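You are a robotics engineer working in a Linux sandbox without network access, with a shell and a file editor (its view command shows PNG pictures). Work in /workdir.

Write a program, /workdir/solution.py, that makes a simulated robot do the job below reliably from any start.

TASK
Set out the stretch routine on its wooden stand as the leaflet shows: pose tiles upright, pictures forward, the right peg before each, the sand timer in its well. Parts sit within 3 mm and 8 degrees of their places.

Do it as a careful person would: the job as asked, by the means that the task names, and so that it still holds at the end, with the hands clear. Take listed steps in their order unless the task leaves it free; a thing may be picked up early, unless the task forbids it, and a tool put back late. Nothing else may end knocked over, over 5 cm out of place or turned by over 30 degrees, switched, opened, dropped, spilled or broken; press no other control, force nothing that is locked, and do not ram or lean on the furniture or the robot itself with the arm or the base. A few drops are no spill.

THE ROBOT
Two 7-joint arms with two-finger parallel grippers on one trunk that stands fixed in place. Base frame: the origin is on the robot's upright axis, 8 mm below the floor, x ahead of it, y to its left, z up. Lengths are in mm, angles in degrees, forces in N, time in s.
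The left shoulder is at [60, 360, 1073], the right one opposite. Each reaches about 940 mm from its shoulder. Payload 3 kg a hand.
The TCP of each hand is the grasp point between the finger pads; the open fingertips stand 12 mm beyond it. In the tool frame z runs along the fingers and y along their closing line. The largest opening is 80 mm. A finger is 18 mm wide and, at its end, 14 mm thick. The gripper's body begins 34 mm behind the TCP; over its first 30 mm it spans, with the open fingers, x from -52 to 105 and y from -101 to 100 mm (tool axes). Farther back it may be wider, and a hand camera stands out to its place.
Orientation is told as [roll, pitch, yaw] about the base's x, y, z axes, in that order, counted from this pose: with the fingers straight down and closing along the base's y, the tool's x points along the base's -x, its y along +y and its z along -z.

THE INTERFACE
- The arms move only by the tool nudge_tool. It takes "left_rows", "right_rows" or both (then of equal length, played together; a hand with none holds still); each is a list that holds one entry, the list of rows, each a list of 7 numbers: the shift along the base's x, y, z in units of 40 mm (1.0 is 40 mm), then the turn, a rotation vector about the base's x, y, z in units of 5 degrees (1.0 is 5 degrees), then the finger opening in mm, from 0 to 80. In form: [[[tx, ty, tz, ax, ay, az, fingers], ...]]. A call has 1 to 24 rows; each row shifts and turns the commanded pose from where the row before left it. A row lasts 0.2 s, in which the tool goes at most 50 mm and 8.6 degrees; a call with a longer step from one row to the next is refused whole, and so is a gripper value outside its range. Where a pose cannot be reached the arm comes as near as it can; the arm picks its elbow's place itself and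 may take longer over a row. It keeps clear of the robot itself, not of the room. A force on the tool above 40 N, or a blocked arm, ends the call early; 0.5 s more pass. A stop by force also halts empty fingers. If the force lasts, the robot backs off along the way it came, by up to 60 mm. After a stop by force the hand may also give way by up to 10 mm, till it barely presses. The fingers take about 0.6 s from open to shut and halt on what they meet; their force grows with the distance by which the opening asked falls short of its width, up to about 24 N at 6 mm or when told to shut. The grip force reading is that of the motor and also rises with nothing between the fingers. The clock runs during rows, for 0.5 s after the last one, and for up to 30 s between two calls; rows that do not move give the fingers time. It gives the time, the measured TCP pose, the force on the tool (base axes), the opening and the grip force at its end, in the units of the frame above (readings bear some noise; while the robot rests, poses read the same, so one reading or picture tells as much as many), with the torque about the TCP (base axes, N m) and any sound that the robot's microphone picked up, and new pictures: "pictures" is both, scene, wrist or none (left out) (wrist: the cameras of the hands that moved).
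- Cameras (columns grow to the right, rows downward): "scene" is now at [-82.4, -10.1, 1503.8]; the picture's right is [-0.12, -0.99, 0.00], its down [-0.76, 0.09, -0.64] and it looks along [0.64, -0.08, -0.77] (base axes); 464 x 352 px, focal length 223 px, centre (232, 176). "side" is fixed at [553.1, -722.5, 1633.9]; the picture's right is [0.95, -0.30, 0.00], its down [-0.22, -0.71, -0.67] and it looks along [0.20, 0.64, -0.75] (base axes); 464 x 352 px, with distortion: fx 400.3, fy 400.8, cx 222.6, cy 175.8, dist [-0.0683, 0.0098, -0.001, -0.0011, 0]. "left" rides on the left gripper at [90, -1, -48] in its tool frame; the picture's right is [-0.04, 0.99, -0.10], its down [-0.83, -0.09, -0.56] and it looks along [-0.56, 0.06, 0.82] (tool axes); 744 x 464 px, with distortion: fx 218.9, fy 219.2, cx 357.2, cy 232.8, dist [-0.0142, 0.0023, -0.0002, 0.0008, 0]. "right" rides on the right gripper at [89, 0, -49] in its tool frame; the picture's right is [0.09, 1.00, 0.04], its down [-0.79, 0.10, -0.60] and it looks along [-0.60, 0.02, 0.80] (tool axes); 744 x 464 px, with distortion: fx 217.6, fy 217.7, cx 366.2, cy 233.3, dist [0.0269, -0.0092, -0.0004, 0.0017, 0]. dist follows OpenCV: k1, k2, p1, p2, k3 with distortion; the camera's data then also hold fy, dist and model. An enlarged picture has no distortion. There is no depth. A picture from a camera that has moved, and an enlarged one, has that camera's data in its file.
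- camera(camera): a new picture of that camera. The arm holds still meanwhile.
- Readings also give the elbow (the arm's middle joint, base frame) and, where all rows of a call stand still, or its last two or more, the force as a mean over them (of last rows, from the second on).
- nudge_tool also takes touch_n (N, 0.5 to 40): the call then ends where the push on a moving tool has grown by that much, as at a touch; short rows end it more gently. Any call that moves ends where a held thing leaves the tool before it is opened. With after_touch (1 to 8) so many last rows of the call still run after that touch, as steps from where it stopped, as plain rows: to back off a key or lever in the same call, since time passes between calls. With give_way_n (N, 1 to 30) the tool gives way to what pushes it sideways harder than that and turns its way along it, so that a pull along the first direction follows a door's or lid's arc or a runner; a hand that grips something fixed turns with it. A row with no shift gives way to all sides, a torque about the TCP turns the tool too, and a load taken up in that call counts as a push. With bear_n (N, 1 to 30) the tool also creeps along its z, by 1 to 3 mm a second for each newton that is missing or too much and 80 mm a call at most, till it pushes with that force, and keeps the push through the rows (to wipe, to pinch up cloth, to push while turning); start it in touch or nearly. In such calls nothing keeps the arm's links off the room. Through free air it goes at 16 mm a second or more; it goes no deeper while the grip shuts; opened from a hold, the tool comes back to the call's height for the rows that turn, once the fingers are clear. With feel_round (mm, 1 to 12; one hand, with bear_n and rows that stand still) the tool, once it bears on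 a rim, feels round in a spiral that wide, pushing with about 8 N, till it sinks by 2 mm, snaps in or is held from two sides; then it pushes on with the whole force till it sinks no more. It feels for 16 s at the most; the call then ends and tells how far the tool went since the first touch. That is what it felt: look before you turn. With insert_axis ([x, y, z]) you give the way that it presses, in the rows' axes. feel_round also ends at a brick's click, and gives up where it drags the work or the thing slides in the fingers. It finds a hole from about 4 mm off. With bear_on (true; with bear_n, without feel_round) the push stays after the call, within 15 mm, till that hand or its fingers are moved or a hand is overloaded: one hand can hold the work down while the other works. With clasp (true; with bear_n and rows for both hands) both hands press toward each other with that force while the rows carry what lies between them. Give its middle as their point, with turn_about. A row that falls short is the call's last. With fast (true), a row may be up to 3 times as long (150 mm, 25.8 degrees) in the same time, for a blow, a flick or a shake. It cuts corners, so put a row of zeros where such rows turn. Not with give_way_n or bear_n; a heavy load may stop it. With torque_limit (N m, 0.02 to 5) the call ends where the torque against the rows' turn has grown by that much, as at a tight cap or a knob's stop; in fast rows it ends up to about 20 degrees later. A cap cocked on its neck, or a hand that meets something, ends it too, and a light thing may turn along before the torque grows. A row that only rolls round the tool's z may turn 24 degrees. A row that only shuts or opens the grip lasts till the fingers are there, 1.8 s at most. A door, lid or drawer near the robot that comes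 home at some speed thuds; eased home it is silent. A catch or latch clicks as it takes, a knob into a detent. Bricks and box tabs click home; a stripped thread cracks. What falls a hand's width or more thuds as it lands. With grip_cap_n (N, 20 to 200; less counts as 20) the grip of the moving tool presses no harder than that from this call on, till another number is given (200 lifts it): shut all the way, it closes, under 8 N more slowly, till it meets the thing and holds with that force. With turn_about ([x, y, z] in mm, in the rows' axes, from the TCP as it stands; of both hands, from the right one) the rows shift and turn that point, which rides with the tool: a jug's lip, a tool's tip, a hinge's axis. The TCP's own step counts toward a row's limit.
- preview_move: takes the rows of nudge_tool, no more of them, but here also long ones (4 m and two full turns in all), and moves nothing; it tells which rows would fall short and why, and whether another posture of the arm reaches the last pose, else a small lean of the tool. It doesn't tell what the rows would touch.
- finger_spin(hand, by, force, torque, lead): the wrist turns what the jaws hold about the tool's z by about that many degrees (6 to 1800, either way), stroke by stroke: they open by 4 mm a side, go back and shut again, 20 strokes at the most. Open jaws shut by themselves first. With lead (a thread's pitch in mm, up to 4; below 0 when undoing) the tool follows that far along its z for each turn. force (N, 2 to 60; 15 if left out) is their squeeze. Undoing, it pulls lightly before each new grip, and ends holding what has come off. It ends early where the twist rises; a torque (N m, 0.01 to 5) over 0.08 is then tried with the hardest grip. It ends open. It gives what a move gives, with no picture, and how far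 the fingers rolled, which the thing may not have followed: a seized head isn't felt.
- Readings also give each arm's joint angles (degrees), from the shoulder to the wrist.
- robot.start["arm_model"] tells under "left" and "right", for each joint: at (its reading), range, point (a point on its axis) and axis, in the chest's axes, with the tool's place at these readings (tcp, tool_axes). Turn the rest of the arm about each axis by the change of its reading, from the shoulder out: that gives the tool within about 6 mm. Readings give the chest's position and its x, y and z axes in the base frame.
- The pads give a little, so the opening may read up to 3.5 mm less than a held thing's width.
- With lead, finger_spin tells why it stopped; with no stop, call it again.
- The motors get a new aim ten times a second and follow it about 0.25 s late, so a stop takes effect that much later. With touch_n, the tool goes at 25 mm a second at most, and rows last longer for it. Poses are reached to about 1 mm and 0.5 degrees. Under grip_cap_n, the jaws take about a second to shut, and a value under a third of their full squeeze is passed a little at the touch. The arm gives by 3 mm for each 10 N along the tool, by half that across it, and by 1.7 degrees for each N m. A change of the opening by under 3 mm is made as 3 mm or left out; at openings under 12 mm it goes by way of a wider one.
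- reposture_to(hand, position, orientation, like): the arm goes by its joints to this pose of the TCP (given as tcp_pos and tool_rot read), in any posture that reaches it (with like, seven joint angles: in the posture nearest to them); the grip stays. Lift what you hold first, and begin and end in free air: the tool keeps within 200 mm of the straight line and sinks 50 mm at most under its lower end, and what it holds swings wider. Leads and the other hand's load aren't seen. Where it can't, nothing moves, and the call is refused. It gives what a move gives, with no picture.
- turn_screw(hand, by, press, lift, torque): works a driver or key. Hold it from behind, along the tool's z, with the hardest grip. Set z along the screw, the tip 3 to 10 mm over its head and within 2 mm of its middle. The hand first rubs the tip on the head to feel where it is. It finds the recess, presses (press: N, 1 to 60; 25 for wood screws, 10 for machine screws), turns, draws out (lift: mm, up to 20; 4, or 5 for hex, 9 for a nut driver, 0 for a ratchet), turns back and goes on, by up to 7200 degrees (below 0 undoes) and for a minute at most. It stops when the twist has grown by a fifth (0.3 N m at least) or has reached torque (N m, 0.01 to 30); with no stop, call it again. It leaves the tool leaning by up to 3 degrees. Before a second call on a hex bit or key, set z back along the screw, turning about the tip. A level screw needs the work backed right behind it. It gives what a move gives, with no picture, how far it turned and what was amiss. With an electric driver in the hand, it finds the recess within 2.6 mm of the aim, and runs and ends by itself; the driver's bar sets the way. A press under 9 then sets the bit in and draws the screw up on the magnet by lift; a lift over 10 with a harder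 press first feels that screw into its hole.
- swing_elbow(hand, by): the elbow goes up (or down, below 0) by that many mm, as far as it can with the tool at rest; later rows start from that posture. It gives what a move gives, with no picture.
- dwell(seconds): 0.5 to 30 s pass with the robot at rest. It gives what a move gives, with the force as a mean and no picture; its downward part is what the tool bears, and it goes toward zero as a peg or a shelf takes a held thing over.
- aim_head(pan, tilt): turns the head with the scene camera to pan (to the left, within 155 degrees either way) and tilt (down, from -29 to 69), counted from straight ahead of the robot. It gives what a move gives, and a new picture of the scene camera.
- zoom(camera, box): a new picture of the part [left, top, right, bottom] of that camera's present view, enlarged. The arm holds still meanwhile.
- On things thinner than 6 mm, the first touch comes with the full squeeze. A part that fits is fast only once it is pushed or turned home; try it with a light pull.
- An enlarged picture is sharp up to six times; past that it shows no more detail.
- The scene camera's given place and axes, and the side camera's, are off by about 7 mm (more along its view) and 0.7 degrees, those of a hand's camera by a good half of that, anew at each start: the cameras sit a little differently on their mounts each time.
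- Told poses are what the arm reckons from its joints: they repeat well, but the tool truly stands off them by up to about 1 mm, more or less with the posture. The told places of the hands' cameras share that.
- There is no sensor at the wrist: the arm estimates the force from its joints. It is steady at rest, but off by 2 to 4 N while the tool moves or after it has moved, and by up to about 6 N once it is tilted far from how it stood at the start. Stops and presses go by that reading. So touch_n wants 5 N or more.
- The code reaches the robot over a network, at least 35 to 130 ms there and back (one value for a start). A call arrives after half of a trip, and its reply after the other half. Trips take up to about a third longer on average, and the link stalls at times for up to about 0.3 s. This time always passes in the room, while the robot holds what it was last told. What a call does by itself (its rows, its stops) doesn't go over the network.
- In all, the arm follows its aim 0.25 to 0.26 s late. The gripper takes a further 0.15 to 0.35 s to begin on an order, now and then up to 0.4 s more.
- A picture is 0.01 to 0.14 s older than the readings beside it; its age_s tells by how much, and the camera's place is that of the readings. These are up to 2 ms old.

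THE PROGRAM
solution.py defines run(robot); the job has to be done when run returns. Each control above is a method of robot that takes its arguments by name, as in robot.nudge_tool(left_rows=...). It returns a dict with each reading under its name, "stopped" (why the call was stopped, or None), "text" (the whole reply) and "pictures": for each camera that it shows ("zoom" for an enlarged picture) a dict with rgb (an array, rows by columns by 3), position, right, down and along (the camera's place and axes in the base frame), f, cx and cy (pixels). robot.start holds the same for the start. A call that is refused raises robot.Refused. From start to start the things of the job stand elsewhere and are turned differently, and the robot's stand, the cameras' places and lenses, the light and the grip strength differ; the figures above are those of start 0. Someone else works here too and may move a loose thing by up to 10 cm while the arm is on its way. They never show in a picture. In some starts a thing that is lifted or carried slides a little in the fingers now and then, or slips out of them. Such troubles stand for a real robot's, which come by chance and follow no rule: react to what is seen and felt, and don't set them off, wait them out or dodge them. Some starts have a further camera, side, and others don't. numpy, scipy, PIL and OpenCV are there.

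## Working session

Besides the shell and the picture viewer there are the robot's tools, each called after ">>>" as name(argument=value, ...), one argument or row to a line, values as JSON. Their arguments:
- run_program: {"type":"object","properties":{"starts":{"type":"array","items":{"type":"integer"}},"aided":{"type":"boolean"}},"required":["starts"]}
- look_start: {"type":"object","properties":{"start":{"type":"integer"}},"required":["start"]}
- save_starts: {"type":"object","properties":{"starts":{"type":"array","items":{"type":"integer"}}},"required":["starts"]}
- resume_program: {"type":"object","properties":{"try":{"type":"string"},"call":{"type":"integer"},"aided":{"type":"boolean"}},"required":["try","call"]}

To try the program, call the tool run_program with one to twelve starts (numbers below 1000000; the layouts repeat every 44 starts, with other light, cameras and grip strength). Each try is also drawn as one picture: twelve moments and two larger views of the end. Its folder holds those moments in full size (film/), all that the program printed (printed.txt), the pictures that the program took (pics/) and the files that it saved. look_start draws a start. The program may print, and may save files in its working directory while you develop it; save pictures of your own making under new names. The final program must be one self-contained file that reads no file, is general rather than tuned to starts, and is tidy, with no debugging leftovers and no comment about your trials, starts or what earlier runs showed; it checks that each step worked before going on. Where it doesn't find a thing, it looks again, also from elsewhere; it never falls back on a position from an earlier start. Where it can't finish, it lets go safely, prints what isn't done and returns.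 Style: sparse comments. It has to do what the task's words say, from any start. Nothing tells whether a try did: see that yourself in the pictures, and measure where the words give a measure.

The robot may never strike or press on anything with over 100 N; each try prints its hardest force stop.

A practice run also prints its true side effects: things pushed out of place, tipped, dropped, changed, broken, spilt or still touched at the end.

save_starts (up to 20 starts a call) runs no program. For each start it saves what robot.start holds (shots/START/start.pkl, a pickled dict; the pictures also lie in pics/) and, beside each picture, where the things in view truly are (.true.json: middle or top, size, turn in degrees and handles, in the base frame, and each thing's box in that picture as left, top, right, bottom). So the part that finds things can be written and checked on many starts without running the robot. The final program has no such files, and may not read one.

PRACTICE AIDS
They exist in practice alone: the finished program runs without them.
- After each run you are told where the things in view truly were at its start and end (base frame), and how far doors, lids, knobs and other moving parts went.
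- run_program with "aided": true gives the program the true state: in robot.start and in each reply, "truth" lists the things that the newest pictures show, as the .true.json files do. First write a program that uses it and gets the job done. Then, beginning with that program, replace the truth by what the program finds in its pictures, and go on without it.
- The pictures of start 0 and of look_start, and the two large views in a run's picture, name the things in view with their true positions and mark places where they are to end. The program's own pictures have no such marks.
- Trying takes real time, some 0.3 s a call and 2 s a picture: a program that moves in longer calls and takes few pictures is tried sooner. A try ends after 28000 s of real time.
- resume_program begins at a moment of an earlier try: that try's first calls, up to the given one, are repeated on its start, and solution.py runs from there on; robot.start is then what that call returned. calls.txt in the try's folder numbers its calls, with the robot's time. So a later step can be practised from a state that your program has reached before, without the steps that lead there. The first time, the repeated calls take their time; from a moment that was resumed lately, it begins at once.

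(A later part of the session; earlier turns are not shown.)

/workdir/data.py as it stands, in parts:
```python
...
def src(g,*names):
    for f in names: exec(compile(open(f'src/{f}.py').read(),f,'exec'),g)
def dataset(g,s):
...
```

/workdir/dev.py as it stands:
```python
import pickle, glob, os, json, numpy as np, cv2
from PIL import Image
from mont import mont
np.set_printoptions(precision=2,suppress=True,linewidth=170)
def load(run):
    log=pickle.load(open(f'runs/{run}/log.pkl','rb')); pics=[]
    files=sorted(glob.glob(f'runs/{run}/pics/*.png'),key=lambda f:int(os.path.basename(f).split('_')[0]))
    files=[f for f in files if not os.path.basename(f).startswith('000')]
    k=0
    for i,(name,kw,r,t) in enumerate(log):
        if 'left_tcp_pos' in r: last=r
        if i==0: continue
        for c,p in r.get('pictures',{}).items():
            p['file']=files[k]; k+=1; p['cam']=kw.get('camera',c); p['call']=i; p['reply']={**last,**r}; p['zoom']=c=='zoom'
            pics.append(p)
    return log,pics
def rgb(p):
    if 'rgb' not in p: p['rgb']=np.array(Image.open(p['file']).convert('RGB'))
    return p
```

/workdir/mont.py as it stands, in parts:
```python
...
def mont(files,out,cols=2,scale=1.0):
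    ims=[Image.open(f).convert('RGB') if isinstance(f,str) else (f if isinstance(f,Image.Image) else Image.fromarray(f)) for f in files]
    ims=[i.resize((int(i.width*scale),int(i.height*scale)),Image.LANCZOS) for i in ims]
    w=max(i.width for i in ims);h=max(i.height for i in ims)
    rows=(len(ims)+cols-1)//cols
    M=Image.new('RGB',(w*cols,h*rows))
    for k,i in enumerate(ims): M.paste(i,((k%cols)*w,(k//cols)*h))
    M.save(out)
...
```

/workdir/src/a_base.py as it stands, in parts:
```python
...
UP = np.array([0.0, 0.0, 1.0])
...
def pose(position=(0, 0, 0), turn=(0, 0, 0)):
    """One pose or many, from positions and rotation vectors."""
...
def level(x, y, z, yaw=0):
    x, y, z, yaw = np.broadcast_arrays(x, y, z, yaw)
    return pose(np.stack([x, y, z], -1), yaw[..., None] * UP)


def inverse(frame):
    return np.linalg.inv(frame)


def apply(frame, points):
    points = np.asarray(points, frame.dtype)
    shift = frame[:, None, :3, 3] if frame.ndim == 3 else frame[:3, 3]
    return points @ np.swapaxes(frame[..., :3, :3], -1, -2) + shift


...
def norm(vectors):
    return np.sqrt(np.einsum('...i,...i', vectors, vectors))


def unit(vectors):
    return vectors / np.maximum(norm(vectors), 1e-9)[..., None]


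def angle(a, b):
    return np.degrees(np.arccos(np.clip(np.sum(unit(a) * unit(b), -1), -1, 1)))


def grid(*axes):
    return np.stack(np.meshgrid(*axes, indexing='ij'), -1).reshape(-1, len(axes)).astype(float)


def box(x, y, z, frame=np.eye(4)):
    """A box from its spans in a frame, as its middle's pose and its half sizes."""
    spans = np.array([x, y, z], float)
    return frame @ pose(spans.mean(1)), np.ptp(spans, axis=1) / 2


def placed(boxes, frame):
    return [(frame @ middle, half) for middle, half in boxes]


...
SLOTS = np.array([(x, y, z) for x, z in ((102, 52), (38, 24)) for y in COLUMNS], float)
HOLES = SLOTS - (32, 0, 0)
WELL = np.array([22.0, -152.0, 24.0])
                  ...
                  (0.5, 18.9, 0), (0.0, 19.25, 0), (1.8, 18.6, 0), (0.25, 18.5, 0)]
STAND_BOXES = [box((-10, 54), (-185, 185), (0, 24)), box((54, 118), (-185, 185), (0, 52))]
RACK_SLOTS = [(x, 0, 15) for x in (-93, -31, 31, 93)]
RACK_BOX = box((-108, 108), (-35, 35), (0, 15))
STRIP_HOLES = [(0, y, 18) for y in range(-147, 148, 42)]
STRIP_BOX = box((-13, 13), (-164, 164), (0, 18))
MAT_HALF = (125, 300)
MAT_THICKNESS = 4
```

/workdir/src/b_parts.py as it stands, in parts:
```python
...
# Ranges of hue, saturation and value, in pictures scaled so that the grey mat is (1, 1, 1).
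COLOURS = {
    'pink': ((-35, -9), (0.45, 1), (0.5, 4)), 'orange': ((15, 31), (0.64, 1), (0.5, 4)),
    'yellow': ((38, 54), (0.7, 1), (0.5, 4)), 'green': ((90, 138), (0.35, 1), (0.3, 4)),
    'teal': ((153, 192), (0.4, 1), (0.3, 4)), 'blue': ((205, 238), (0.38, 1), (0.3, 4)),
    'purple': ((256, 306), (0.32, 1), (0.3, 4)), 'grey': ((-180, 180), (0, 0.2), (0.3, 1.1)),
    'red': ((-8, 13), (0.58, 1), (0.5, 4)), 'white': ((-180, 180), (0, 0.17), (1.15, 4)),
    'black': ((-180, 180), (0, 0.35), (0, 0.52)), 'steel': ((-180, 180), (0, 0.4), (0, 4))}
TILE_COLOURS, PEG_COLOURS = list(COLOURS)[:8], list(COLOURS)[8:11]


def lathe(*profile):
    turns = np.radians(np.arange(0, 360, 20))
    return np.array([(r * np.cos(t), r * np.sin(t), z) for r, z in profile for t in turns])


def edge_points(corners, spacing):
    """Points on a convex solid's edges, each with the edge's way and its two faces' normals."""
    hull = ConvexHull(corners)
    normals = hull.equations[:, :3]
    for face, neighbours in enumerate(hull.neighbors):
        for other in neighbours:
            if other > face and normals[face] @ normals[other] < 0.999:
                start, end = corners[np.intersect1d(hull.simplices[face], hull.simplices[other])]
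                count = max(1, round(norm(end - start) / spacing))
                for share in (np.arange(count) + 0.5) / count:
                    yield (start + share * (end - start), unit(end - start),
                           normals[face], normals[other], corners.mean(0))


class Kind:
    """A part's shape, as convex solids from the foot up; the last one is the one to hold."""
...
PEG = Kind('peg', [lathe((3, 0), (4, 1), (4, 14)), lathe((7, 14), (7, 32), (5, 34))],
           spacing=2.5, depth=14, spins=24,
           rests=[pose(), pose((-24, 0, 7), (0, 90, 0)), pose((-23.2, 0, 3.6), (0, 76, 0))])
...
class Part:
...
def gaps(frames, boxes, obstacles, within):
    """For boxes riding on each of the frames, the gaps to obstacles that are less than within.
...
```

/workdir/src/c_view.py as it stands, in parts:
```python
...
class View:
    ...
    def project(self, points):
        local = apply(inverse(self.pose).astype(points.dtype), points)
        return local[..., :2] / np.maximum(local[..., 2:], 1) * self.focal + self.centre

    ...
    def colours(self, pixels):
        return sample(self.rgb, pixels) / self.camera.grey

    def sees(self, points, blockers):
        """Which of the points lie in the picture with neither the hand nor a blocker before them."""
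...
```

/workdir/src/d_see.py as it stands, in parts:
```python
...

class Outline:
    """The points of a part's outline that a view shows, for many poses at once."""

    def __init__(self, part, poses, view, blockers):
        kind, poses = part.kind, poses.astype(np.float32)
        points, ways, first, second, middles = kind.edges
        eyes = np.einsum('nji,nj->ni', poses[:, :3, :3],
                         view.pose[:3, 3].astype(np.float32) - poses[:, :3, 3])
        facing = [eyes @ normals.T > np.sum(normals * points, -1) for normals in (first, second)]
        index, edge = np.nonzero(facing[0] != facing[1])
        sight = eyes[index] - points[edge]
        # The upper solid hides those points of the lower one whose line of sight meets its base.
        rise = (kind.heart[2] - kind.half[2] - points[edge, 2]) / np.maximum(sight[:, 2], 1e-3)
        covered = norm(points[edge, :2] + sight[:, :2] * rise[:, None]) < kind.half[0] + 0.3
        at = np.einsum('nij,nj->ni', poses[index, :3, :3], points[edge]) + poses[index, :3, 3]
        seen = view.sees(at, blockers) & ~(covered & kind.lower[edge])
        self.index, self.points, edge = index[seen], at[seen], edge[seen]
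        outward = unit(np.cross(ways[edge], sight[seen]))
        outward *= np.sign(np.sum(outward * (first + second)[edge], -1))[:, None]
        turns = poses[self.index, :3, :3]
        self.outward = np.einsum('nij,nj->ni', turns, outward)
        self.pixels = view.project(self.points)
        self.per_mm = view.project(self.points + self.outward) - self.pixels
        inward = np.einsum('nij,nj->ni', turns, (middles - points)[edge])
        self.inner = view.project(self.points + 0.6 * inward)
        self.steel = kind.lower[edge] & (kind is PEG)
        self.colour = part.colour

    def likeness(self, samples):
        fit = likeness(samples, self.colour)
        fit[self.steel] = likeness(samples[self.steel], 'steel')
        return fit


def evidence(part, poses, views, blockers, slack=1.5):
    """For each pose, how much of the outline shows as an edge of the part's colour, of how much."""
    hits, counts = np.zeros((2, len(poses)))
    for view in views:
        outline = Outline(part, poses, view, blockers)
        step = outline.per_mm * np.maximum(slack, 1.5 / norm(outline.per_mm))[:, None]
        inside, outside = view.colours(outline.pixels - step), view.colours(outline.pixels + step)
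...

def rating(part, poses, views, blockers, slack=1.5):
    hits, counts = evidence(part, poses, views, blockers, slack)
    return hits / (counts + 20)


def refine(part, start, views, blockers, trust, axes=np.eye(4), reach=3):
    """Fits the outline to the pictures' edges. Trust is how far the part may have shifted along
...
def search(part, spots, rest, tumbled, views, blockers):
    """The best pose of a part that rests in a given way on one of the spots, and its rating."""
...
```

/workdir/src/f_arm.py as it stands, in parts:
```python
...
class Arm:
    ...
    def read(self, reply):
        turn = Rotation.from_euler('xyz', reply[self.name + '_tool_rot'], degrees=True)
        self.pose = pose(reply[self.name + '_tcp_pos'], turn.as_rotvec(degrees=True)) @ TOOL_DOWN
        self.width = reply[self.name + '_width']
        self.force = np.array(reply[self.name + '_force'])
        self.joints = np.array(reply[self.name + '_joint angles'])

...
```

View /workdir/tmp/a.png

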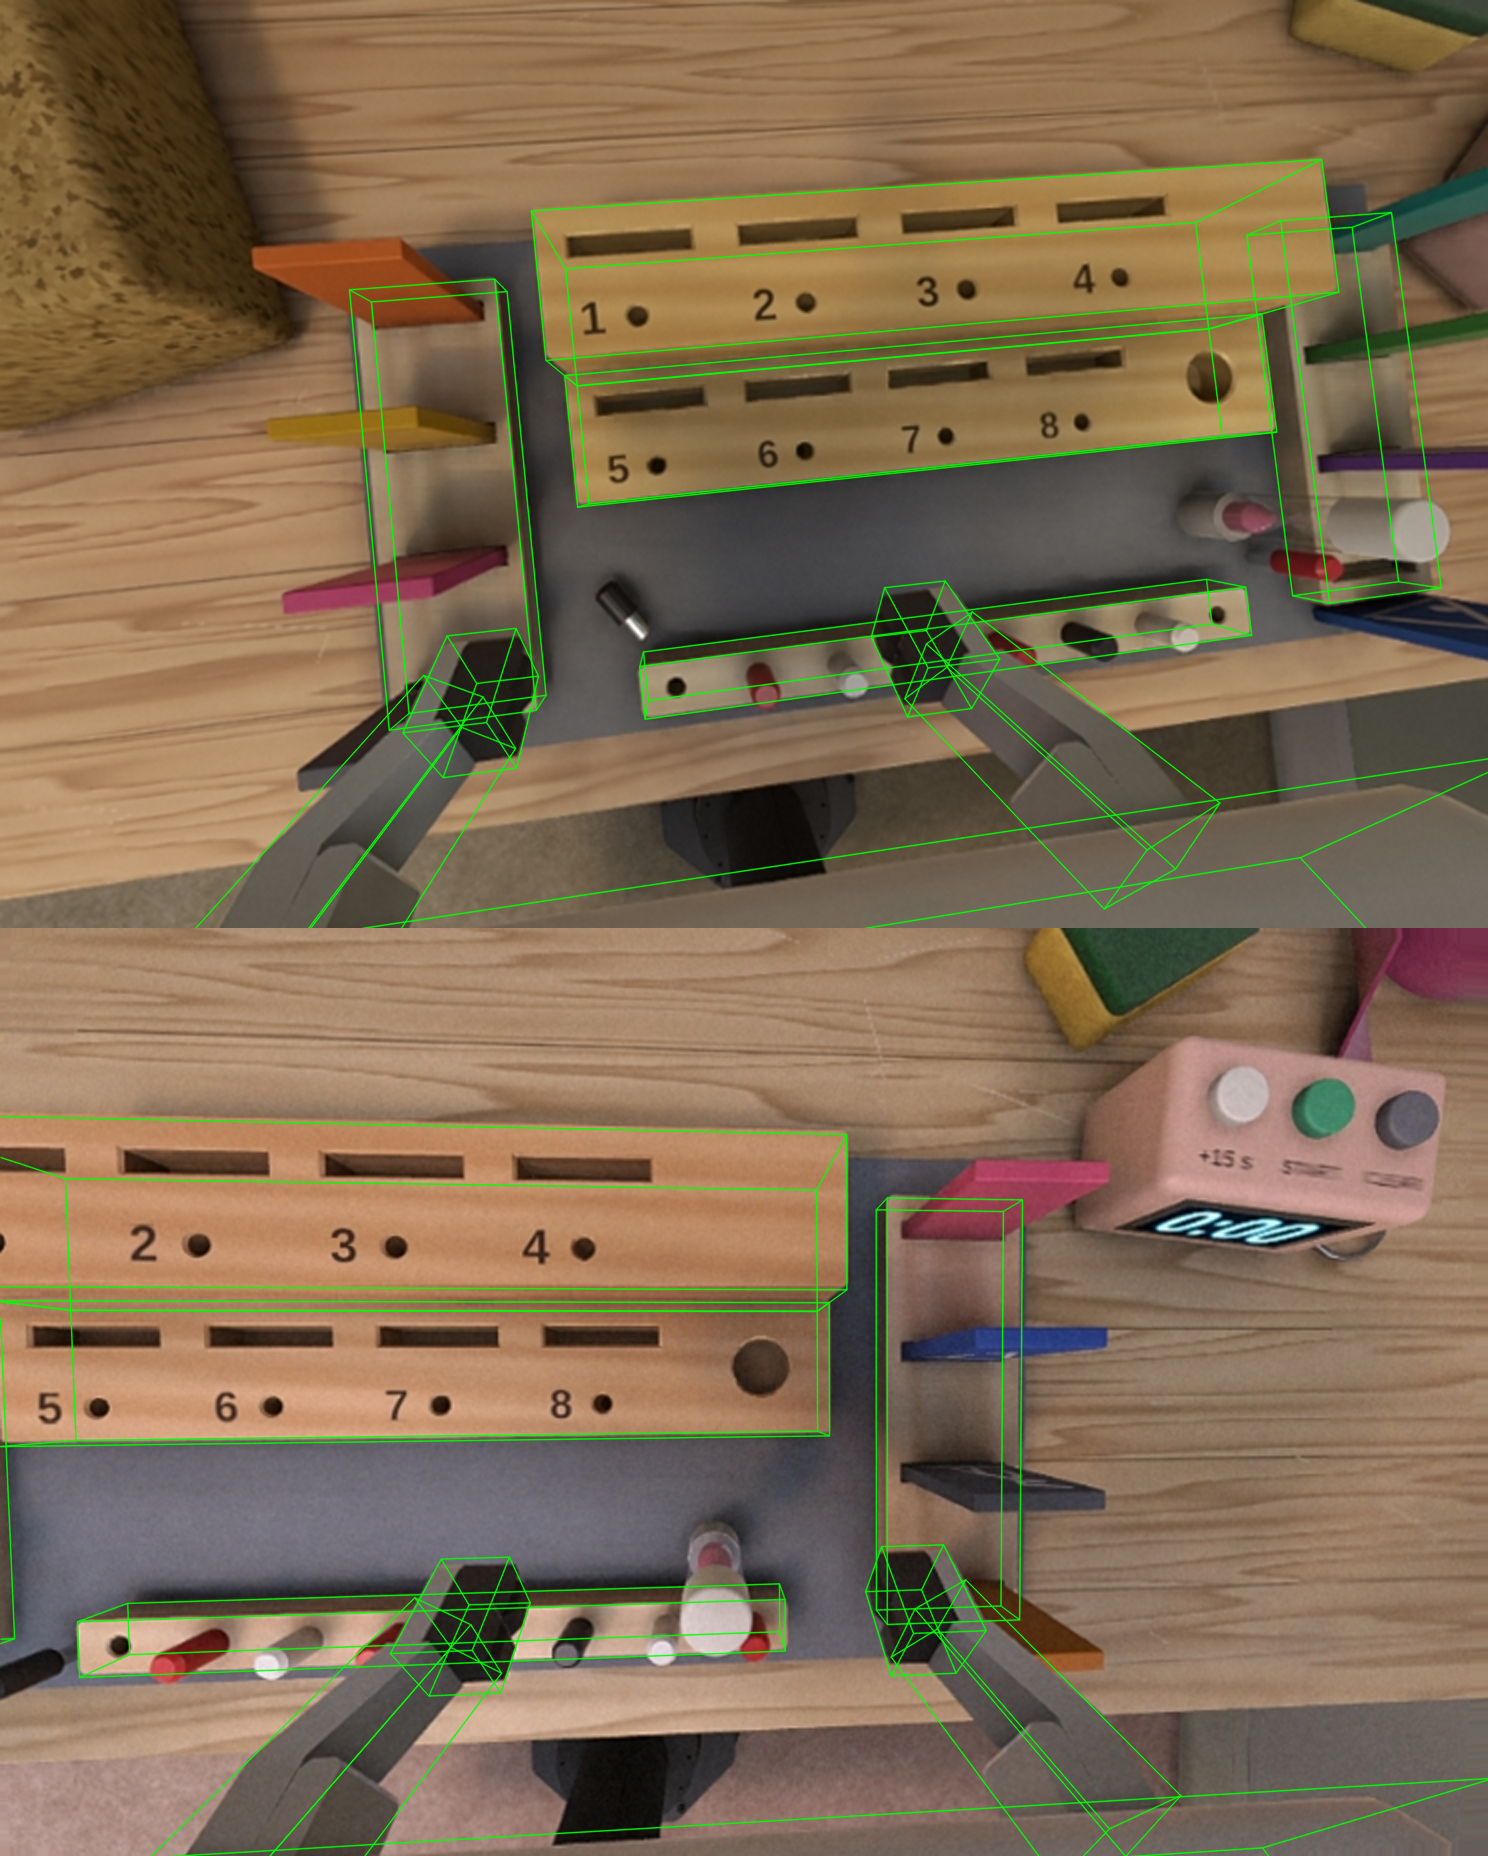

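```bash
cd /workdir && cat > src/e_scene.py <<'EOF'


# ---------------------------------------------------------------- what is where

@dataclass(frozen=True)
class Seat:
    """A place to put a part: the fixture that has it, its rim's place on that, and its depth."""
    fixture: str
    rim: tuple
    depth: float
    yaw: float = 0
    rest: int = 0


class Scene:
    def __init__(self, stand, parts):
        self.parts = parts
        self.frames = {'stand': stand, 'mat': stand, 'strip': stand @ pose((-105, 0, 0)),
                       'left rack': stand @ pose((0, 252, 0)),
                       'right rack': stand @ pose((0, -252, 0))}

    def fixtures(self):
        return [solid for name, frame in self.frames.items() for solid in placed(SHAPES[name], frame)]

    def solids(self, without=None):
        return self.fixtures() + [solid for part in self.parts
                                  if part is not without and part.pose is not None
                                  for solid in placed(part.kind.boxes, part.pose)]

    def seated(self, kind, seat):
        return (self.frames[seat.fixture] @ level(*seat.rim, seat.yaw) @ pose(-seat.depth * UP)
                @ kind.rests[seat.rest])

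    def sockets(self, kind):
        if kind is TILE:
            return ([Seat('stand', tuple(rim), 16) for rim in SLOTS]
                    + [Seat(rack, rim, 12) for rack in ('left rack', 'right rack')
                       for rim in RACK_SLOTS])
        if kind is PEG:
            return ([Seat('stand', tuple(rim), 14) for rim in HOLES]
                    + [Seat('strip', rim, 14) for rim in STRIP_HOLES])
        return [Seat('stand', tuple(WELL), WELL_DEPTH)]

    def spots(self):
        """Points all over the tops of the fixtures and the table round them."""
        spots = apply(self.frames['mat'],
                      grid(np.arange(-230, 230, 3), np.arange(-420, 420, 3), [-MAT_THICKNESS]))
        for middle, half in self.fixtures():
            over = (abs(apply(inverse(middle), spots)) < half)[:, :2].all(1)
            spots[over, 2] = spots[over, 2].clip(middle[2, 3] + half[2])
        return spots

    def settle(self, part, guess, views, tumbled=False):
        trust = (3, 3, 3, 8, 8, 8) if tumbled else (3, 3, 0.3, 1, 1, 5)
        part.pose = refine(part, guess, views, self.solids(part), trust)

    def find(self, views):
        """Looks for all parts whose place is unknown: in the sockets first, then anywhere."""
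        missing = [part for part in self.parts if part.pose is None]
        for needed in (0.5, 0.42):
            for part in missing:
                if part.pose is None:
                    seats = np.array([self.seated(part.kind, seat) for seat in self.sockets(part.kind)])
                    poses = (seats[:, None] @ pose(grid(*[(-2.5, 0, 2.5)] * 2, [0]))).reshape(-1, 4, 4)
                    scores = rating(part, poses, views, self.solids())
                    scores[gaps(poses, part.kind.boxes[-1:], self.solids()[len(self.fixtures()):] + [box((0,1),(0,1),(0,1))], -3)[0]] = 0
                    if scores.max() > needed:
                        self.settle(part, poses[scores.argmax()], views)
                        part.note = ('seat', scores.max().round(2))
        for part in missing:
            if part.pose is None:
                found = [search(part, self.spots(), rest, False, views, self.solids())
                         for rest in part.kind.rests]
                guess, score = max(found, key=lambda entry: entry[1])
                part.note = [round(f[1], 2) for f in found]
                if score > 0.3:
                    self.settle(part, guess, views)
EOF
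python - <<'EOF'
s=open('/workdir/src/a_base.py').read()
i=s.index('STAND_BOXES')
s=s[:i]+'''RACK_SLOTS = [(x, 0, 15) for x in (-93, -31, 31, 93)]
STRIP_HOLES = [(0, y, 18) for y in range(-147, 148, 42)]
WELL_DEPTH = 14
MAT_THICKNESS = 4
RACK = [box((-108, 108), (-35, 35), (0, 15))]
SHAPES = {'stand': [box((-10, 54), (-185, 185), (0, 24)), box((54, 118), (-185, 185), (0, 52))],
          'mat': [box((-125, 125), (-300, 300), (-40, 0))], 'left rack': RACK, 'right rack': RACK,
          'strip': [box((-13, 13), (-164, 164), (0, 18))]}
'''
open('/workdir/src/a_base.py','w').write(s)
EOF
cat >> data.py <<'EOF'
NAMES=dict(zip(['pink','orange','yellow','green','teal','blue','purple','grey'],['cobra','left twist','right twist','half plank','child','down dog','tall kneeling','side bend']))
def truth_off(g,part,T,P=None):
    P=part.pose if P is None else P
    if part.kind.name=='tile':
        c=g['apply'](P,(0,0,36)); t=[t for t in T if t['name'].startswith(NAMES[part.colour])]
    elif part.kind.name=='peg':
        c=g['apply'](P,(0,0,17)); t=[t for t in T if 'peg' in t['name']]
    else: return None,None
    if not t: return None,None
    t=min(t,key=lambda t:np.linalg.norm(c-t['centre']))
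    return c-t['centre'],t
def draw_part(g,v,part,P,blockers=[],size=260,col=(0,255,0)):
    px=v.project(g['apply'](P,part.kind.corners)); mid=(px.min(0)+px.max(0))/2; k=size/(np.ptp(px,axis=0).max()*1.5)
    A=np.array([[k,0,size/2-k*mid[0]],[0,k,size/2-k*mid[1]]])
    im=cv2.warpAffine((v.rgb/v.camera.grey*105).clip(0,255).astype(np.uint8),A,(size,size),flags=cv2.INTER_CUBIC)
    o=g['Outline'](part,P[None],v,blockers)
    for p in o.pixels: cv2.circle(im,tuple(int(x) for x in ((p*k+A[:,2])*8).round()),7,col,-1,cv2.LINE_AA,3)
    return im
EOF
cat > tmp/t_find.py <<'EOF'
import sys; sys.path.insert(0,'.')
from data import *
import time
src(globals(),'a_base','b_parts','c_view','d_see','e_scene')
ims=[]
for s in map(int,sys.argv[1:]):
    log,V,S,M=dataset(globals(),s)
    parts=[Part(TILE,c) for c in TILE_COLOURS]+[Part(TIMER,'white')]+[Part(PEG,c) for c in 'red red red black black white white white'.split()]
    sc=Scene(S,parts); t=time.time(); views=[V[i] for i in (2,3,9,10,15,16)]
    sc.find(views)
    print(s,round(time.time()-t,1),'s; seat scores',[float(p.note[1]) for p in parts if p.note[0]=='seat'])
    offs=[]
    for p in parts:
        if p.pose is None: print('   MISSING',p,p.note); continue
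        off,t=truth_off(globals(),p,log[0][2]['truth'])
        if off is not None: offs.append(off)
        if p.note[0]!='seat' or abs(off).max()>2: print('   ',p,np.array(p.note),(inverse(S)@p.pose)[:3,3].round(1),angle(p.pose[:3,2],UP).round(1),None if off is None else (off.round(1),t['tilt']))
        if p.kind is TIMER: ims+=[draw_part(globals(),V[i],p,p.pose,sc.solids(p)) for i in (3,9,10,12,15,16)]
    print('    mean',np.mean(offs,0),'sd',np.std(offs,0))
mont(ims[:18],'tmp/a.png',6)
EOF
python tmp/t_find.py 0 1 2 3 4 5 6 7 8 9
```

```text
0 16.2 s; seat scores [0.64, 0.73, 0.73, 0.71, 0.6, 0.63, 0.56, 0.83, 0.8, 0.54, 0.47, 0.47, 0.43]
    blue tile [0.63 0.18 0.39] [-117.5 -255.2   -0. ] 0.5 (array([ 1.1, -1. , -0.6]), 0)
    white sand timer [0.34 0.11] [ -53.6 -162.8   -0.2] 0.8 None
    red peg [0.79 0.15 0.16] [ -82.  -193.1   -0.3] 0.2 (array([ 0.9, -0.3, -0.8]), 0)
    black peg [0.24 0.76 0.62] [-81.3 161.3   6.4] 89.6 (array([ 0.5, -0.7, -0.1]), 90)
    mean [ 0.46 -0.46 -0.74] sd [0.43 0.45 0.18]
1 24.7 s; seat scores [0.63, 0.65, 0.64, 0.61, 0.66, 0.64, 0.6, 0.66, 0.85, 0.79, 0.69]
    white sand timer [0.43 0.22] [ -57.  -167.1   -0. ] 0.2 None
    red peg [0.37 0.54 0.51] [-130.8  128.9    2.6] 89.6 (array([-3.1, -0.7,  1.5]), 105)
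    black peg [0.71 0.28 0.25] [-124.6  173.9   -0.2] 0.2 (array([ 0.2, -0.7, -0.5]), 0)
    white peg [0.31 0.38 0.36] [ 218.4 -360.6    2.9] 89.8 (array([ 289.3, -254.4,  -18.2]), 0)
    white peg [0.31 0.27 0.32] [-83.7  22.7  21.5] 76.0 (array([ 4.2, -1.1,  4.4]), 0)
    white peg [0.31 0.28 0.29] [-107.6  -62.3   17.9] 0.1 (array([-3.2,  0.5, 13.7]), 0)
    mean [ 18.01 -16.31  -0.25] sd [70.07 61.47  5.83]
2 7.3 s; seat scores [0.52, 0.67, 0.71, 0.58, 0.55, 0.55, 0.6, 0.58, 0.82, 0.81, 0.78, 0.67, 0.47, 0.44, 0.42]
    white sand timer [0.46 0.15] [ -37.8 -139.4    0.2] 0.3 None
    black peg [0.73 0.27 0.25] [-117.8  193.    -0.1] 0.4 (array([ 0.1, -0.6, -0.6]), 0)
    mean [-0.14 -0.1  -0.62] sd [0.32 0.4  0.16]
3 25.8 s; seat scores [0.52, 0.7, 0.52, 0.64, 0.52, 0.64, 0.66, 0.82, 0.82, 0.78, 0.52]
   MISSING purple tile [np.float64(0.29), np.float64(0.12), np.float64(0.28)]
    white sand timer [0.33 0.15] [ -70.6 -129.5   -0.1] 0.2 None
    black peg [0.72 0.25 0.24] [-113.6  183.    -0.3] 0.1 (array([ 0.1,  0.1, -0.2]), 0)
    white peg [0.28 0.27 0.32] [ -80.4 -111.3   21.8] 76.2 (array([ 8.6, -2.3,  4.9]), 0)
    white peg [0.28 0.27 0.31] [-79.   63.8  21.5] 75.9 (array([8.9, 0.1, 4.7]), 0)
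   MISSING white peg [np.float64(0.26), np.float64(0.26), np.float64(0.14)]
    mean [ 1.06 -0.37  0.53] sd [3.16 0.6  1.74]
4 14.9 s; seat scores [0.7, 0.67, 0.58, 0.71, 0.54, 0.65, 0.48, 0.51, 0.85, 0.82, 0.79, 0.63, 0.62, 0.47]
    white sand timer [0.42 0.09] [ -58.9 -183.8    0. ] 1.5 None
    white peg [0.3  0.27 0.32] [-79.7 -65.1  21.4] 75.8 (array([8.7, 0.2, 4.1]), 0)
    white peg [0.29 0.15 0.31] [ -80.2 -109.5   21.3] 75.7 (array([ 8.8, -0.4,  4. ]), 0)
    mean [ 0.58  0.26 -0.03] sd [3.1  0.54 1.55]
5 12.4 s; seat scores [0.65, 0.62, 0.72, 0.63, 0.61, 0.61, 0.64, 0.57, 0.85, 0.82, 0.45, 0.51, 0.47, 0.43]
    white sand timer [0.41 0.13] [ -37.7 -140.7    0. ] 0.5 None
    red peg [0.12 0.81 0.66] [ -85.4 -134.5    6.7] 89.8 (array([0.5, 0.4, 0.4]), 90)
    black peg [0.71 0.25 0.5 ] [-71.9 170.9  -0.1] 0.4 (array([-0.1,  0.6,  0.5]), 0)
    mean [0.06 0.79 0.45] sd [0.37 0.42 0.08]
6 21.8 s; seat scores [0.67, 0.68, 0.51, 0.53, 0.54, 0.57, 0.5, 0.62, 0.8, 0.72, 0.67, 0.48]
    white sand timer [0.47 0.11] [ -70.2 -179.1    0.1] 0.7 None
    red peg [0.62 0.51 0.53] [-88.5 -22.1   0.6] 1.2 (array([-0.8, -0.9, -3.3]), 1)
    black peg [0.35 0.82 0.65] [-83.9 131.2   6.5] 89.2 (array([0. , 0.2, 0.8]), 90)
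    white peg [0.59 0.33 0.36] [-81.  21.   0.] 0.4 (array([0.1, 0.2, 0.2]), 0)
    white peg [0.32 0.33 0.36] [ -80.5 -109.3   21.2] 75.4 (array([ 8.2, -1.5,  4.6]), 0)
    mean [ 0.35 -0.36  0.14] sd [2.06 0.49 1.43]
7 10.6 s; seat scores [0.67, 0.63, 0.67, 0.58, 0.5, 0.43, 0.49, 0.81, 0.81, 0.78, 0.68, 0.46, 0.44, 0.42]
    green tile [0.63 0.25 0.32] [-116.4  250.3   -0.2] 0.7 (array([-0.3,  0.9,  0.8]), 0)
    white sand timer [0.36 0.1 ] [ -68.3 -155.    -0.1] 0.2 None
    black peg [0.67 0.28 0.27] [-118.2  184.2   -0.1] 0.5 (array([-0.7,  0.7,  0.9]), 0)
    mean [-0.61  0.47  0.83] sd [0.61 0.49 0.13]
8 20.5 s; seat scores [0.43, 0.6, 0.5, 0.61, 0.62, 0.55, 0.46, 0.8, 0.76, 0.74, 0.54, 0.44]
    purple tile [0.32 0.12 0.31] [-29.3 252.7  14.9] 1.5 (array([ 2. ,  0.9, 11.7]), 0)
    white sand timer [0.34 0.17] [ -38.1 -169.3   -0. ] 1.4 None
    black peg [0.78 0.25 0.22] [-65.5 168.   -0.3] 0.0 (array([ 0.4,  0.2, -0.4]), 0)
    white peg [0.29 0.31 0.32] [ -78.9 -107.8   21.5] 76.0 (array([ 8.8, -2.3,  4.4]), 0)
    white peg [0.26 0.31 0.3 ] [-99.3 293.    3. ] 90.1 (array([-37.5, 128.1, -14.2]), 0)
    mean [-1.65  7.61 -0.2 ] sd [ 9.51 31.12  4.74]
9 17.0 s; seat scores [0.58, 0.64, 0.61, 0.6, 0.74, 0.58, 0.53, 0.78, 0.76, 0.65, 0.48, 0.46, 0.44]
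    purple tile [0.3  0.11 0.3 ] [-29.8 252.7  14.8] 1.1 (array([ 1.5,  0. , 12. ]), 0)
    white sand timer [0.43 0.13] [ -38.  -169.8    0. ] 1.4 None
    red peg [0.15 0.78 0.58] [-84.3 -19.6   6.6] 89.8 (array([ 0.3, -0.9, -0.1]), 90)
    black peg [0.73 0.26 0.24] [-106.9  188.9   -0.1] 0.6 (array([-0.6,  0. ,  0.1]), 0)
    mean [ 0.17 -0.36  0.8 ] sd [0.49 0.4  2.9 ]
```

```bash
cd /workdir && cat > tmp/t_col.py <<'EOF'
import sys; sys.path.insert(0,'.')
from data import *
src(globals(),'a_base','b_parts','c_view','d_see','e_scene')
W=600
A=np.full((W,W,3),255,np.uint8); B=A.copy(); C=A.copy()
rec={}; ims=[]
inv={v:k for k,v in NAMES.items()}
for s in range(10):
    log,V,S,M=dataset(globals(),s); parts=[]; views=[V[i] for i in (2,3,7,9,10,13,15,16)]
    for t in log[0][2]['truth']:
        if 'tile' in t['name']: parts.append(Part(TILE,inv[t['name'][:-10]],level(*t['centre'],t['yaw']+90)@pose((0,0,-36))))
        elif t['tilt']<5:
            P=level(*t['centre'])@pose((0,0,-17))
            parts.append(max([Part(PEG,c,P) for c in PEG_COLOURS],key=lambda p:rating(p,P[None],views,[])))
    sc=Scene(S,parts); first=True
    for p in parts:
        sc.settle(p,p.pose,views)
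        if p.colour=='white' and first and s<6 and abs((inverse(S)@p.pose)[1,3])<110: first=False; ims+=[draw_part(globals(),V[i],p,p.pose,sc.solids(p),150) for i in (2 if (inverse(S)@p.pose)[1,3]>0 else 3,9,10,15)]
        for v in views:
            o=Outline(p,p.pose[None],v,sc.solids(p))
            if not len(o.pixels): continue
            step=o.per_mm*np.maximum(1.5,1.5/norm(o.per_mm))[:,None]
            for n,c in ((p.colour,v.colours(o.pixels-step)),('out '+p.colour,v.colours(o.pixels+2*step))):
                rec.setdefault(n,[]).append(c[~o.steel])
for n,c in sorted(rec.items(),key=lambda e:not e[0].startswith('out')):
    c=np.concatenate(c); H=cv2.cvtColor(c[None],cv2.COLOR_RGB2HSV)[0]; H[:,0]=(H[:,0]+(45 if n!='purple' else 0))%360-(45 if n!='purple' else 0)
    if n.startswith('out') and n!='out white': continue
    print(n.ljust(10),len(H),*[np.percentile(H[:,k],[5,15,50,85,95]).round(2) for k in range(3)])
    for h,cc in list(zip(H,c))[::max(1,len(H)//1200)]:
        col=tuple(int(x) for x in (np.median(c,0)*120).clip(0,230))
        if n not in('white','out white','black','grey'): cv2.circle(A,(int(W/2+W/2.1*h[1]*np.cos(np.radians(h[0]))),int(W/2-W/2.1*h[1]*np.sin(np.radians(h[0])))),1,col,-1)
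        else: cv2.circle(B,(int(h[1]*1.4*W),int(W/2-W/4*np.log(h[2]+.01))),1,{'white':(0,160,255),'black':(0,0,0),'grey':(255,0,0)}.get(n,(220,180,60)),-1)
mont(ims,'tmp/b.png',8); mont([A,B],'tmp/a.png',2); mont(['tmp/a.png','tmp/b.png'],'tmp/a.png',1)
EOF
python tmp/t_col.py
```

```text
out white  6360 [ 26.8   30.75  35.77  40.63 184.76] [0.02 0.21 0.3  0.38 0.42] [0.95 1.07 1.52 1.78 1.96]
pink       1368 [-26.32 -22.79 -13.98  -3.42   9.37] [0.43 0.5  0.58 0.64 0.67] [0.83 0.99 1.33 1.72 1.96]
orange     1266 [17.58 19.82 24.4  27.32 28.79] [0.59 0.65 0.75 0.82 0.85] [0.76 0.98 1.41 1.93 2.22]
yellow     1253 [33.46 36.95 41.01 45.6  47.21] [0.62 0.67 0.77 0.85 0.89] [0.81 0.99 1.32 1.78 2.09]
green      1507 [ 65.32  85.71 104.36 116.44 122.7 ] [0.35 0.39 0.47 0.56 0.6 ] [0.51 0.59 0.82 1.17 1.35]
teal       1166 [101.33 152.32 167.78 176.58 180.68] [0.2  0.33 0.53 0.64 0.68] [0.49 0.62 0.87 1.15 1.4 ]
blue       1495 [200.15 216.74 222.24 229.3  239.58] [0.16 0.27 0.49 0.61 0.65] [0.42 0.55 0.92 1.32 1.53]
purple     1510 [ 19.73 276.28 291.17 313.58 332.26] [0.29 0.33 0.41 0.49 0.52] [0.53 0.64 0.91 1.31 1.44]
grey       1309 [ -0.82  20.83  32.79  66.73 224.41] [0.01 0.03 0.12 0.25 0.39] [0.41 0.52 0.67 0.91 1.13]
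red        5722 [-3.16  1.13  7.77 13.44 16.79] [0.53 0.6  0.7  0.79 0.84] [0.57 0.72 1.1  1.53 1.74]
white      6360 [29.06 31.63 36.38 41.76 46.3 ] [0.08 0.1  0.19 0.32 0.37] [0.76 0.91 1.43 2.   2.24]
black      3504 [ 9.71 23.47 32.47 39.84 65.92] [0.04 0.09 0.27 0.45 0.56] [0.2  0.26 0.39 0.58 0.76]
```

View /workdir/tmp/a.png

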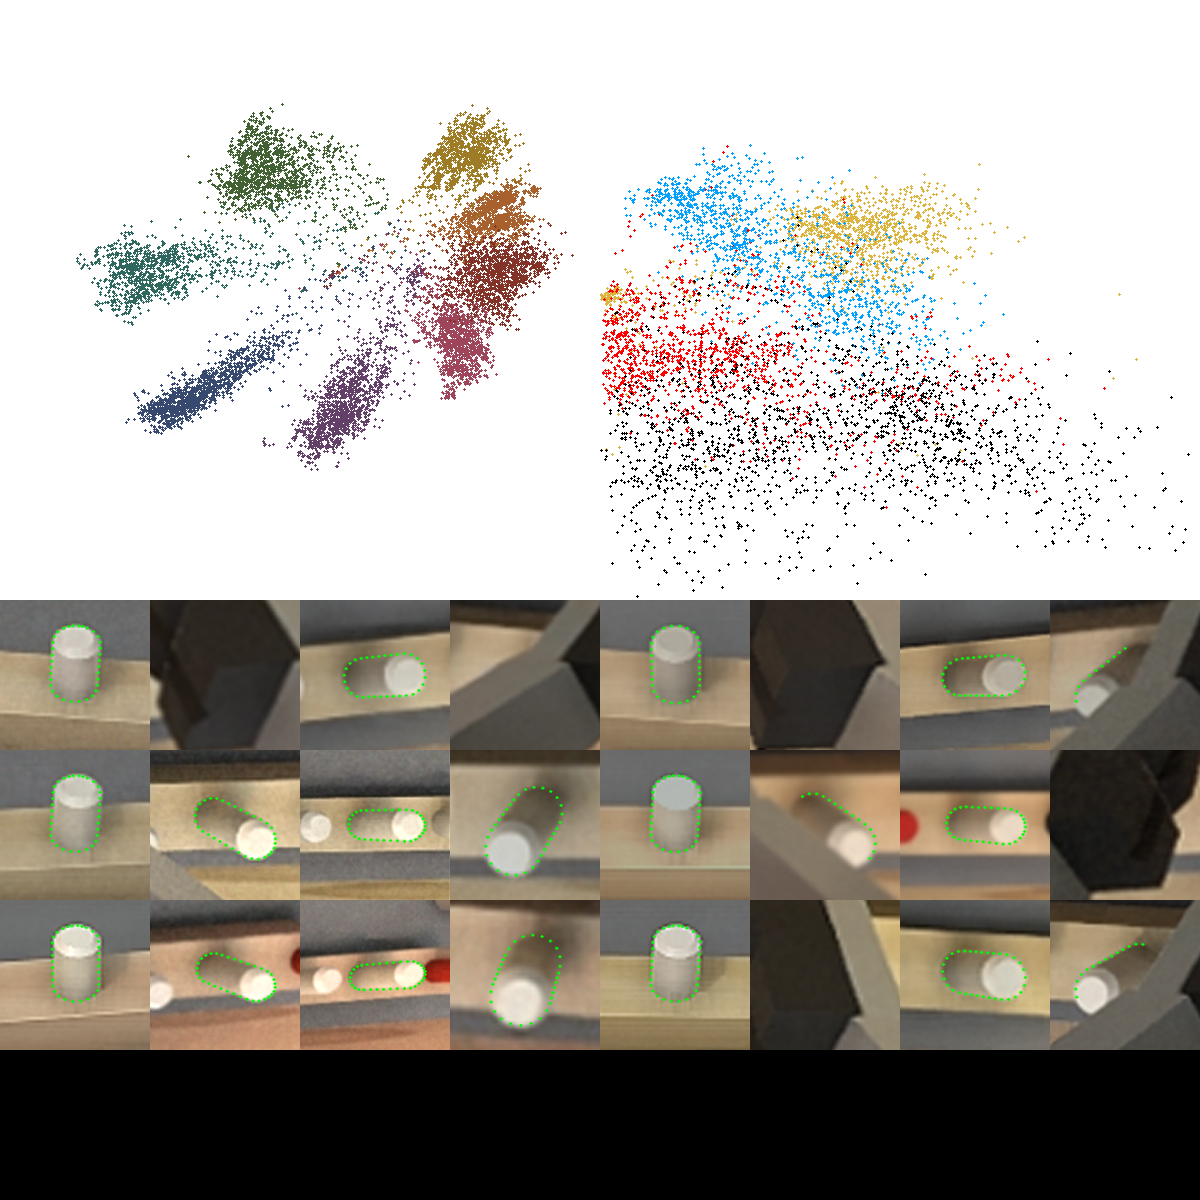

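```bash
cd /workdir && python - <<'EOF'
s=open('src/d_see.py').read()
i,j=s.index('class Outline'),s.index('def rating')
s=s[:i]+'''class Outline:
    """The points that a view shows of a part's outline and of its top's rim, for many poses."""

    def __init__(self, part, poses, view, blockers):
        kind, poses = part.kind, poses.astype(np.float32)
        points, ways, first, second, middles = kind.edges
        eyes = np.einsum('nji,nj->ni', poses[:, :3, :3],
                         view.pose[:3, 3].astype(np.float32) - poses[:, :3, 3])
        # A face ranks 0 if it is turned away, and else the higher the more it looks up.
        ranks = np.array([(eyes @ normals.T > np.sum(normals * points, -1))
                          * (2 + poses[:, 2, :3] @ normals.T) for normals in (first, second)])
        index, edge = np.nonzero(abs(ranks[0] - ranks[1]) > 0.55)
        sight = eyes[index] - points[edge]
        # The upper solid hides those points of the lower one whose line of sight meets its base.
        rise = (kind.heart[2] - kind.half[2] - points[edge, 2]) / np.maximum(sight[:, 2], 1e-3)
        covered = norm(points[edge, :2] + sight[:, :2] * rise[:, None]) < kind.half[0] + 0.3
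        at = np.einsum('nij,nj->ni', poses[index, :3, :3], points[edge]) + poses[index, :3, 3]
        seen = view.sees(at, blockers) & ~(covered & kind.lower[edge])
        self.index, self.points, edge = index[seen], at[seen], edge[seen]
        ranks, turns = ranks[:, self.index, edge], poses[self.index, :3, :3]
        shown, other = np.where((ranks[0] > ranks[1])[:, None], (first[edge], second[edge]),
                                (second[edge], first[edge]))
        outward = unit(np.cross(np.cross(shown, other), sight[seen]))
        self.outward = np.einsum('nij,nj->ni', turns, outward)
        self.pixels = view.project(self.points)
        self.per_mm = view.project(self.points + self.outward) - self.pixels
        inward = np.einsum('nij,nj->ni', turns, (middles - points)[edge])
        self.inner = view.project(self.points + 0.5 * inward)
        self.colour, self.steel = part.colour, kind.lower[edge] & (kind is PEG)
        upward = (ranks.max(0) - 2).clip(0)
        self.weight = (0.4 + 0.8 * upward) * np.where(kind.lower[edge], 0.5, 1)
        self.light = 1 - (1 - upward[:, None]) * SIDE_SHADE

    def likeness(self, samples):
        samples = samples / self.light.reshape((-1,) + (1,) * (samples.ndim - 2) + (3,))
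        fit = likeness(samples, self.colour)
        fit[self.steel] = likeness(samples[self.steel], 'steel')
        return fit


def evidence(part, poses, views, blockers, slack=1.5):
    """For each pose, how much of the outline shows as an edge of the part's colour, of how much."""
    hits, counts = np.zeros((2, len(poses)))
    for view in views:
        outline = Outline(part, poses, view, blockers)
        step = outline.per_mm * np.maximum(slack, 1.5 / norm(outline.per_mm))[:, None]
        inside, outside = view.colours(outline.pixels - step), view.colours(outline.pixels + step)
        ratio = np.log((inside + 0.1) / (outside + 0.1))
        contrast = norm(ratio - 0.7 * ratio.mean(1, keepdims=True)) ** 2
        fit = outline.likeness(inside) * (0.5 + 0.5 * outline.likeness(view.colours(outline.inner)))
        fit *= contrast / (contrast + 0.005)
        hits += np.bincount(outline.index, outline.weight * fit, len(poses))
        counts += np.bincount(outline.index, outline.weight, len(poses))
    return hits, counts


'''+s[j:]
s=s.replace("points, ways, first","points, first").replace("counts + 20","counts + 10")
open('src/d_see.py','w').write(s)
s=open('src/b_parts.py').read()
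s=s.replace('''yield (start + share * (end - start), unit(end - start),
                           normals[face], normals[other], corners.mean(0))''','''yield start + share * (end - start), normals[face], normals[other], corners.mean(0)''').replace("each with the edge's way and its two faces' normals","each with its two faces' normals and the solid's middle")
i,j=s.index('COLOURS = {'),s.index('TILE_COLOURS,')
s=s[:i]+'''COLOURS = {
    'pink': ((-38, -9), (0.42, 1), (0.7, 4)), 'orange': ((14, 30), (0.6, 1), (0.7, 4)),
    'yellow': ((37, 54), (0.66, 1), (0.7, 4)), 'green': ((88, 140), (0.33, 1), (0.4, 4)),
    'teal': ((153, 195), (0.35, 1), (0.4, 4)), 'blue': ((207, 240), (0.35, 1), (0.4, 4)),
    'purple': ((254, 312), (0.3, 1), (0.4, 4)), 'grey': ((-180, 180), (0, 0.2), (0.45, 1.15)),
    'red': ((-9, 12), (0.55, 1), (0.6, 4)), 'white': ((-180, 180), (0, 0.15), (1.25, 4)),
    'black': ((-180, 180), (0, 0.35), (0, 0.62)), 'steel': ((-180, 180), (0, 0.4), (0, 4))}
SIDE_SHADE = np.float32((0.24, 0.3, 0.37))
'''+s[j:]
open('src/b_parts.py','w').write(s)
EOF
export OMP_NUM_THREADS=1; (python tmp/t_find.py 5 6 7 8 9 > tmp/o2 & python tmp/t_find.py 0 1 2 3 4 >tmp/o1; wait; cat tmp/o1 tmp/o2 | grep -v mean)
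```

```text
0 20.8 s; seat scores [0.76, 0.75, 0.85, 0.81, 0.76, 0.74, 0.69, 0.88, 0.84, 0.74, 0.78, 0.76, 0.75]
    blue tile [0.8  0.12 0.47] [-117.4 -255.2   -0.1] 0.6 (array([ 1.2, -1. , -0.7]), 0)
    white sand timer [0.36 0.18] [ -53.8 -162.9   -0.6] 0.6 None
    red peg [0.88 0.17 0.18] [ -82.  -193.1   -0.4] 0.3 (array([ 0.9, -0.3, -1. ]), 0)
    black peg [0.41 0.79 0.62] [-81.4 161.2   6.2] 89.2 (array([ 0.5, -0.7, -0.2]), 90)
1 14.7 s; seat scores [0.76, 0.71, 0.77, 0.76, 0.82, 0.82, 0.76, 0.71, 0.89, 0.83, 0.81, 0.73, 0.72, 0.7]
    white sand timer [0.45 0.3 ] [ -57.2 -167.5   -0.2] 1.0 None
    red peg [0.39 0.59 0.54] [-130.1  128.5    2.1] 89.1 (array([-2.4, -0.8,  1.2]), 105)
    black peg [0.76 0.26 0.27] [-124.5  173.9   -0.3] 0.3 (array([ 0.2, -0.8, -0.5]), 0)
2 9.9 s; seat scores [0.68, 0.78, 0.83, 0.71, 0.8, 0.82, 0.73, 0.74, 0.88, 0.87, 0.83, 0.78, 0.75, 0.73, 0.72]
    white sand timer [0.46 0.17] [ -37.5 -139.5   -0. ] 0.6 None
    black peg [0.72 0.28 0.26] [-117.8  193.    -0.2] 0.3 (array([ 0.1, -0.6, -0.7]), 0)
3 9.6 s; seat scores [0.72, 0.82, 0.73, 0.78, 0.74, 0.78, 0.62, 0.76, 0.89, 0.87, 0.86, 0.71, 0.77, 0.72, 0.71]
    white sand timer [0.4  0.29] [ -70.5 -129.5   -0.5] 0.1 None
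    black peg [0.74 0.26 0.26] [-113.6  183.    -0.3] 0.1 (array([ 0.1,  0.1, -0.3]), 0)
4 4.9 s; seat scores [0.79, 0.8, 0.79, 0.79, 0.78, 0.81, 0.77, 0.6, 0.9, 0.86, 0.82, 0.78, 0.77, 0.74, 0.73, 0.72]
    white sand timer [0.45 0.14] [ -59.3 -183.8   -0.3] 1.3 None
5 15.7 s; seat scores [0.65, 0.81, 0.83, 0.71, 0.77, 0.8, 0.77, 0.63, 0.91, 0.88, 0.68, 0.79, 0.78, 0.75]
    white sand timer [0.4  0.32] [ -37.5 -140.6   -0.3] 0.5 None
    red peg [0.13 0.86 0.71] [ -85.5 -134.5    6.5] 89.5 (array([0.4, 0.4, 0.2]), 90)
    black peg [0.7  0.54 0.54] [-71.9 170.9  -0.2] 0.2 (array([-0.1,  0.6,  0.5]), 0)
6 21.7 s; seat scores [0.79, 0.74, 0.75, 0.76, 0.76, 0.77, 0.71, 0.74, 0.87, 0.82, 0.76, 0.77, 0.72]
    white sand timer [0.48 0.18] [ -70.3 -179.4   -0.1] 0.6 None
    red peg [0.7  0.52 0.45] [-88.6 -22.4   0.7] 1.1 (array([-0.8, -1.3, -3.2]), 1)
    black peg [0.41 0.84 0.65] [-83.9 131.4   6.3] 89.0 (array([-0. ,  0.2,  0.7]), 90)
    white peg [0.83 0.23 0.22] [-81.   21.   -0.1] 0.2 (array([0.1, 0.2, 0.1]), 0)
7 14.8 s; seat scores [0.81, 0.8, 0.76, 0.79, 0.74, 0.67, 0.58, 0.86, 0.85, 0.82, 0.76, 0.76, 0.75, 0.73]
    green tile [0.77 0.29 0.41] [-116.   250.4   -0.4] 0.9 (array([-0.1,  0.8,  0.6]), 0)
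    white sand timer [0.39 0.17] [ -68.4 -154.9   -0.5] 1.5 None
    black peg [0.69 0.3  0.26] [-118.2  184.2   -0.2] 0.5 (array([-0.7,  0.8,  0.9]), 0)
8 9.1 s; seat scores [0.65, 0.81, 0.73, 0.77, 0.78, 0.73, 0.64, 0.67, 0.84, 0.82, 0.77, 0.7, 0.77, 0.75, 0.74]
    white sand timer [0.38 0.16] [ -38.3 -169.4   -0.1] 1.6 None
    black peg [0.79 0.27 0.49] [-65.5 167.9  -0.3] 0.2 (array([ 0.3,  0.2, -0.5]), 0)
9 16.1 s; seat scores [0.76, 0.84, 0.84, 0.77, 0.85, 0.79, 0.62, 0.68, 0.81, 0.78, 0.73, 0.77, 0.75, 0.75]
    white sand timer [0.44 0.17] [ -38.1 -169.9   -0.2] 1.6 None
    red peg [0.12 0.85 0.62] [-84.4 -19.7   6.4] 89.3 (array([ 0.3, -1. , -0.2]), 90)
    black peg [0.74 0.26 0.24] [-106.8  189.    -0.2] 0.4 (array([-0.5,  0.1, -0. ]), 0)
```

```bash
cd /workdir && cat > tmp/t_tim.py <<'EOF'
import sys; sys.path.insert(0,'.')
from data import *
src(globals(),'a_base','b_parts','c_view','d_see','e_scene')
from scipy.optimize import minimize
ims=[]
for s,xy in ((0,(-53.8,-162.9)),(2,(-37.5,-139.5)),(4,(-59.3,-183.8)),(6,(-70.3,-179.4)),(9,(-38.1,-169.9))):
    log,V,S,M=dataset(globals(),s); views=[V[i] for i in (3,9,10,13,15,16)]
    sc=Scene(S,[]); B=sc.solids()
    def mk(q): return Part(Kind('t',[lathe((q[0],0),(q[0],q[1])),lathe((q[0],q[2]),(q[0],q[3]))],4,1,1,[]),'white',S@pose((xy[0]+q[4]-20,xy[1]+q[5]-20,0)))
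    def f(q):
        p=mk(q); return -rating(p,p.pose[None],views,B,.6)[0]
    r=minimize(f,[12.5,20,66,86,20,20],method='Nelder-Mead',options=dict(maxfev=250))
    print(s,r.x,r.fun); p=mk(r.x)
    if s in(0,4): ims+=[draw_part(globals(),v,p,p.pose,B) for v in views]
    if s==6:
        p=Part(PEG,'red',S@pose((-88.3,-21.6,4))); ims+=[draw_part(globals(),V[i],p,p.pose,B) for i in (3,7,10,12,13,16)]
log,V,S,M=dataset(globals(),1)
p=Part(PEG,'red',S@pose((-145,129,-15))); ims+=[draw_part(globals(),V[i],p,p.pose,Scene(S,[]).solids()+[box((0,2000),(-999,999),(0,2000))]) for i in (2,6,7,9,10,15)]
mont(ims,'tmp/a.png',6)
EOF
python tmp/t_tim.py
```

```text
0 [13.02 19.29 69.11 79.13 20.28 20.65] -0.5687898741421121
2 [12.9  18.   62.5  79.26 19.61 20.12] -0.645122965930148
4 [13.15 20.05 66.41 78.99 20.1  20.21] -0.5837123396129004
6 [13.22 19.86 68.44 79.11 20.31 20.5 ] -0.6520840933843104
9 [13.28 19.95 65.72 79.1  20.12 20.22] -0.5768190593694295
```

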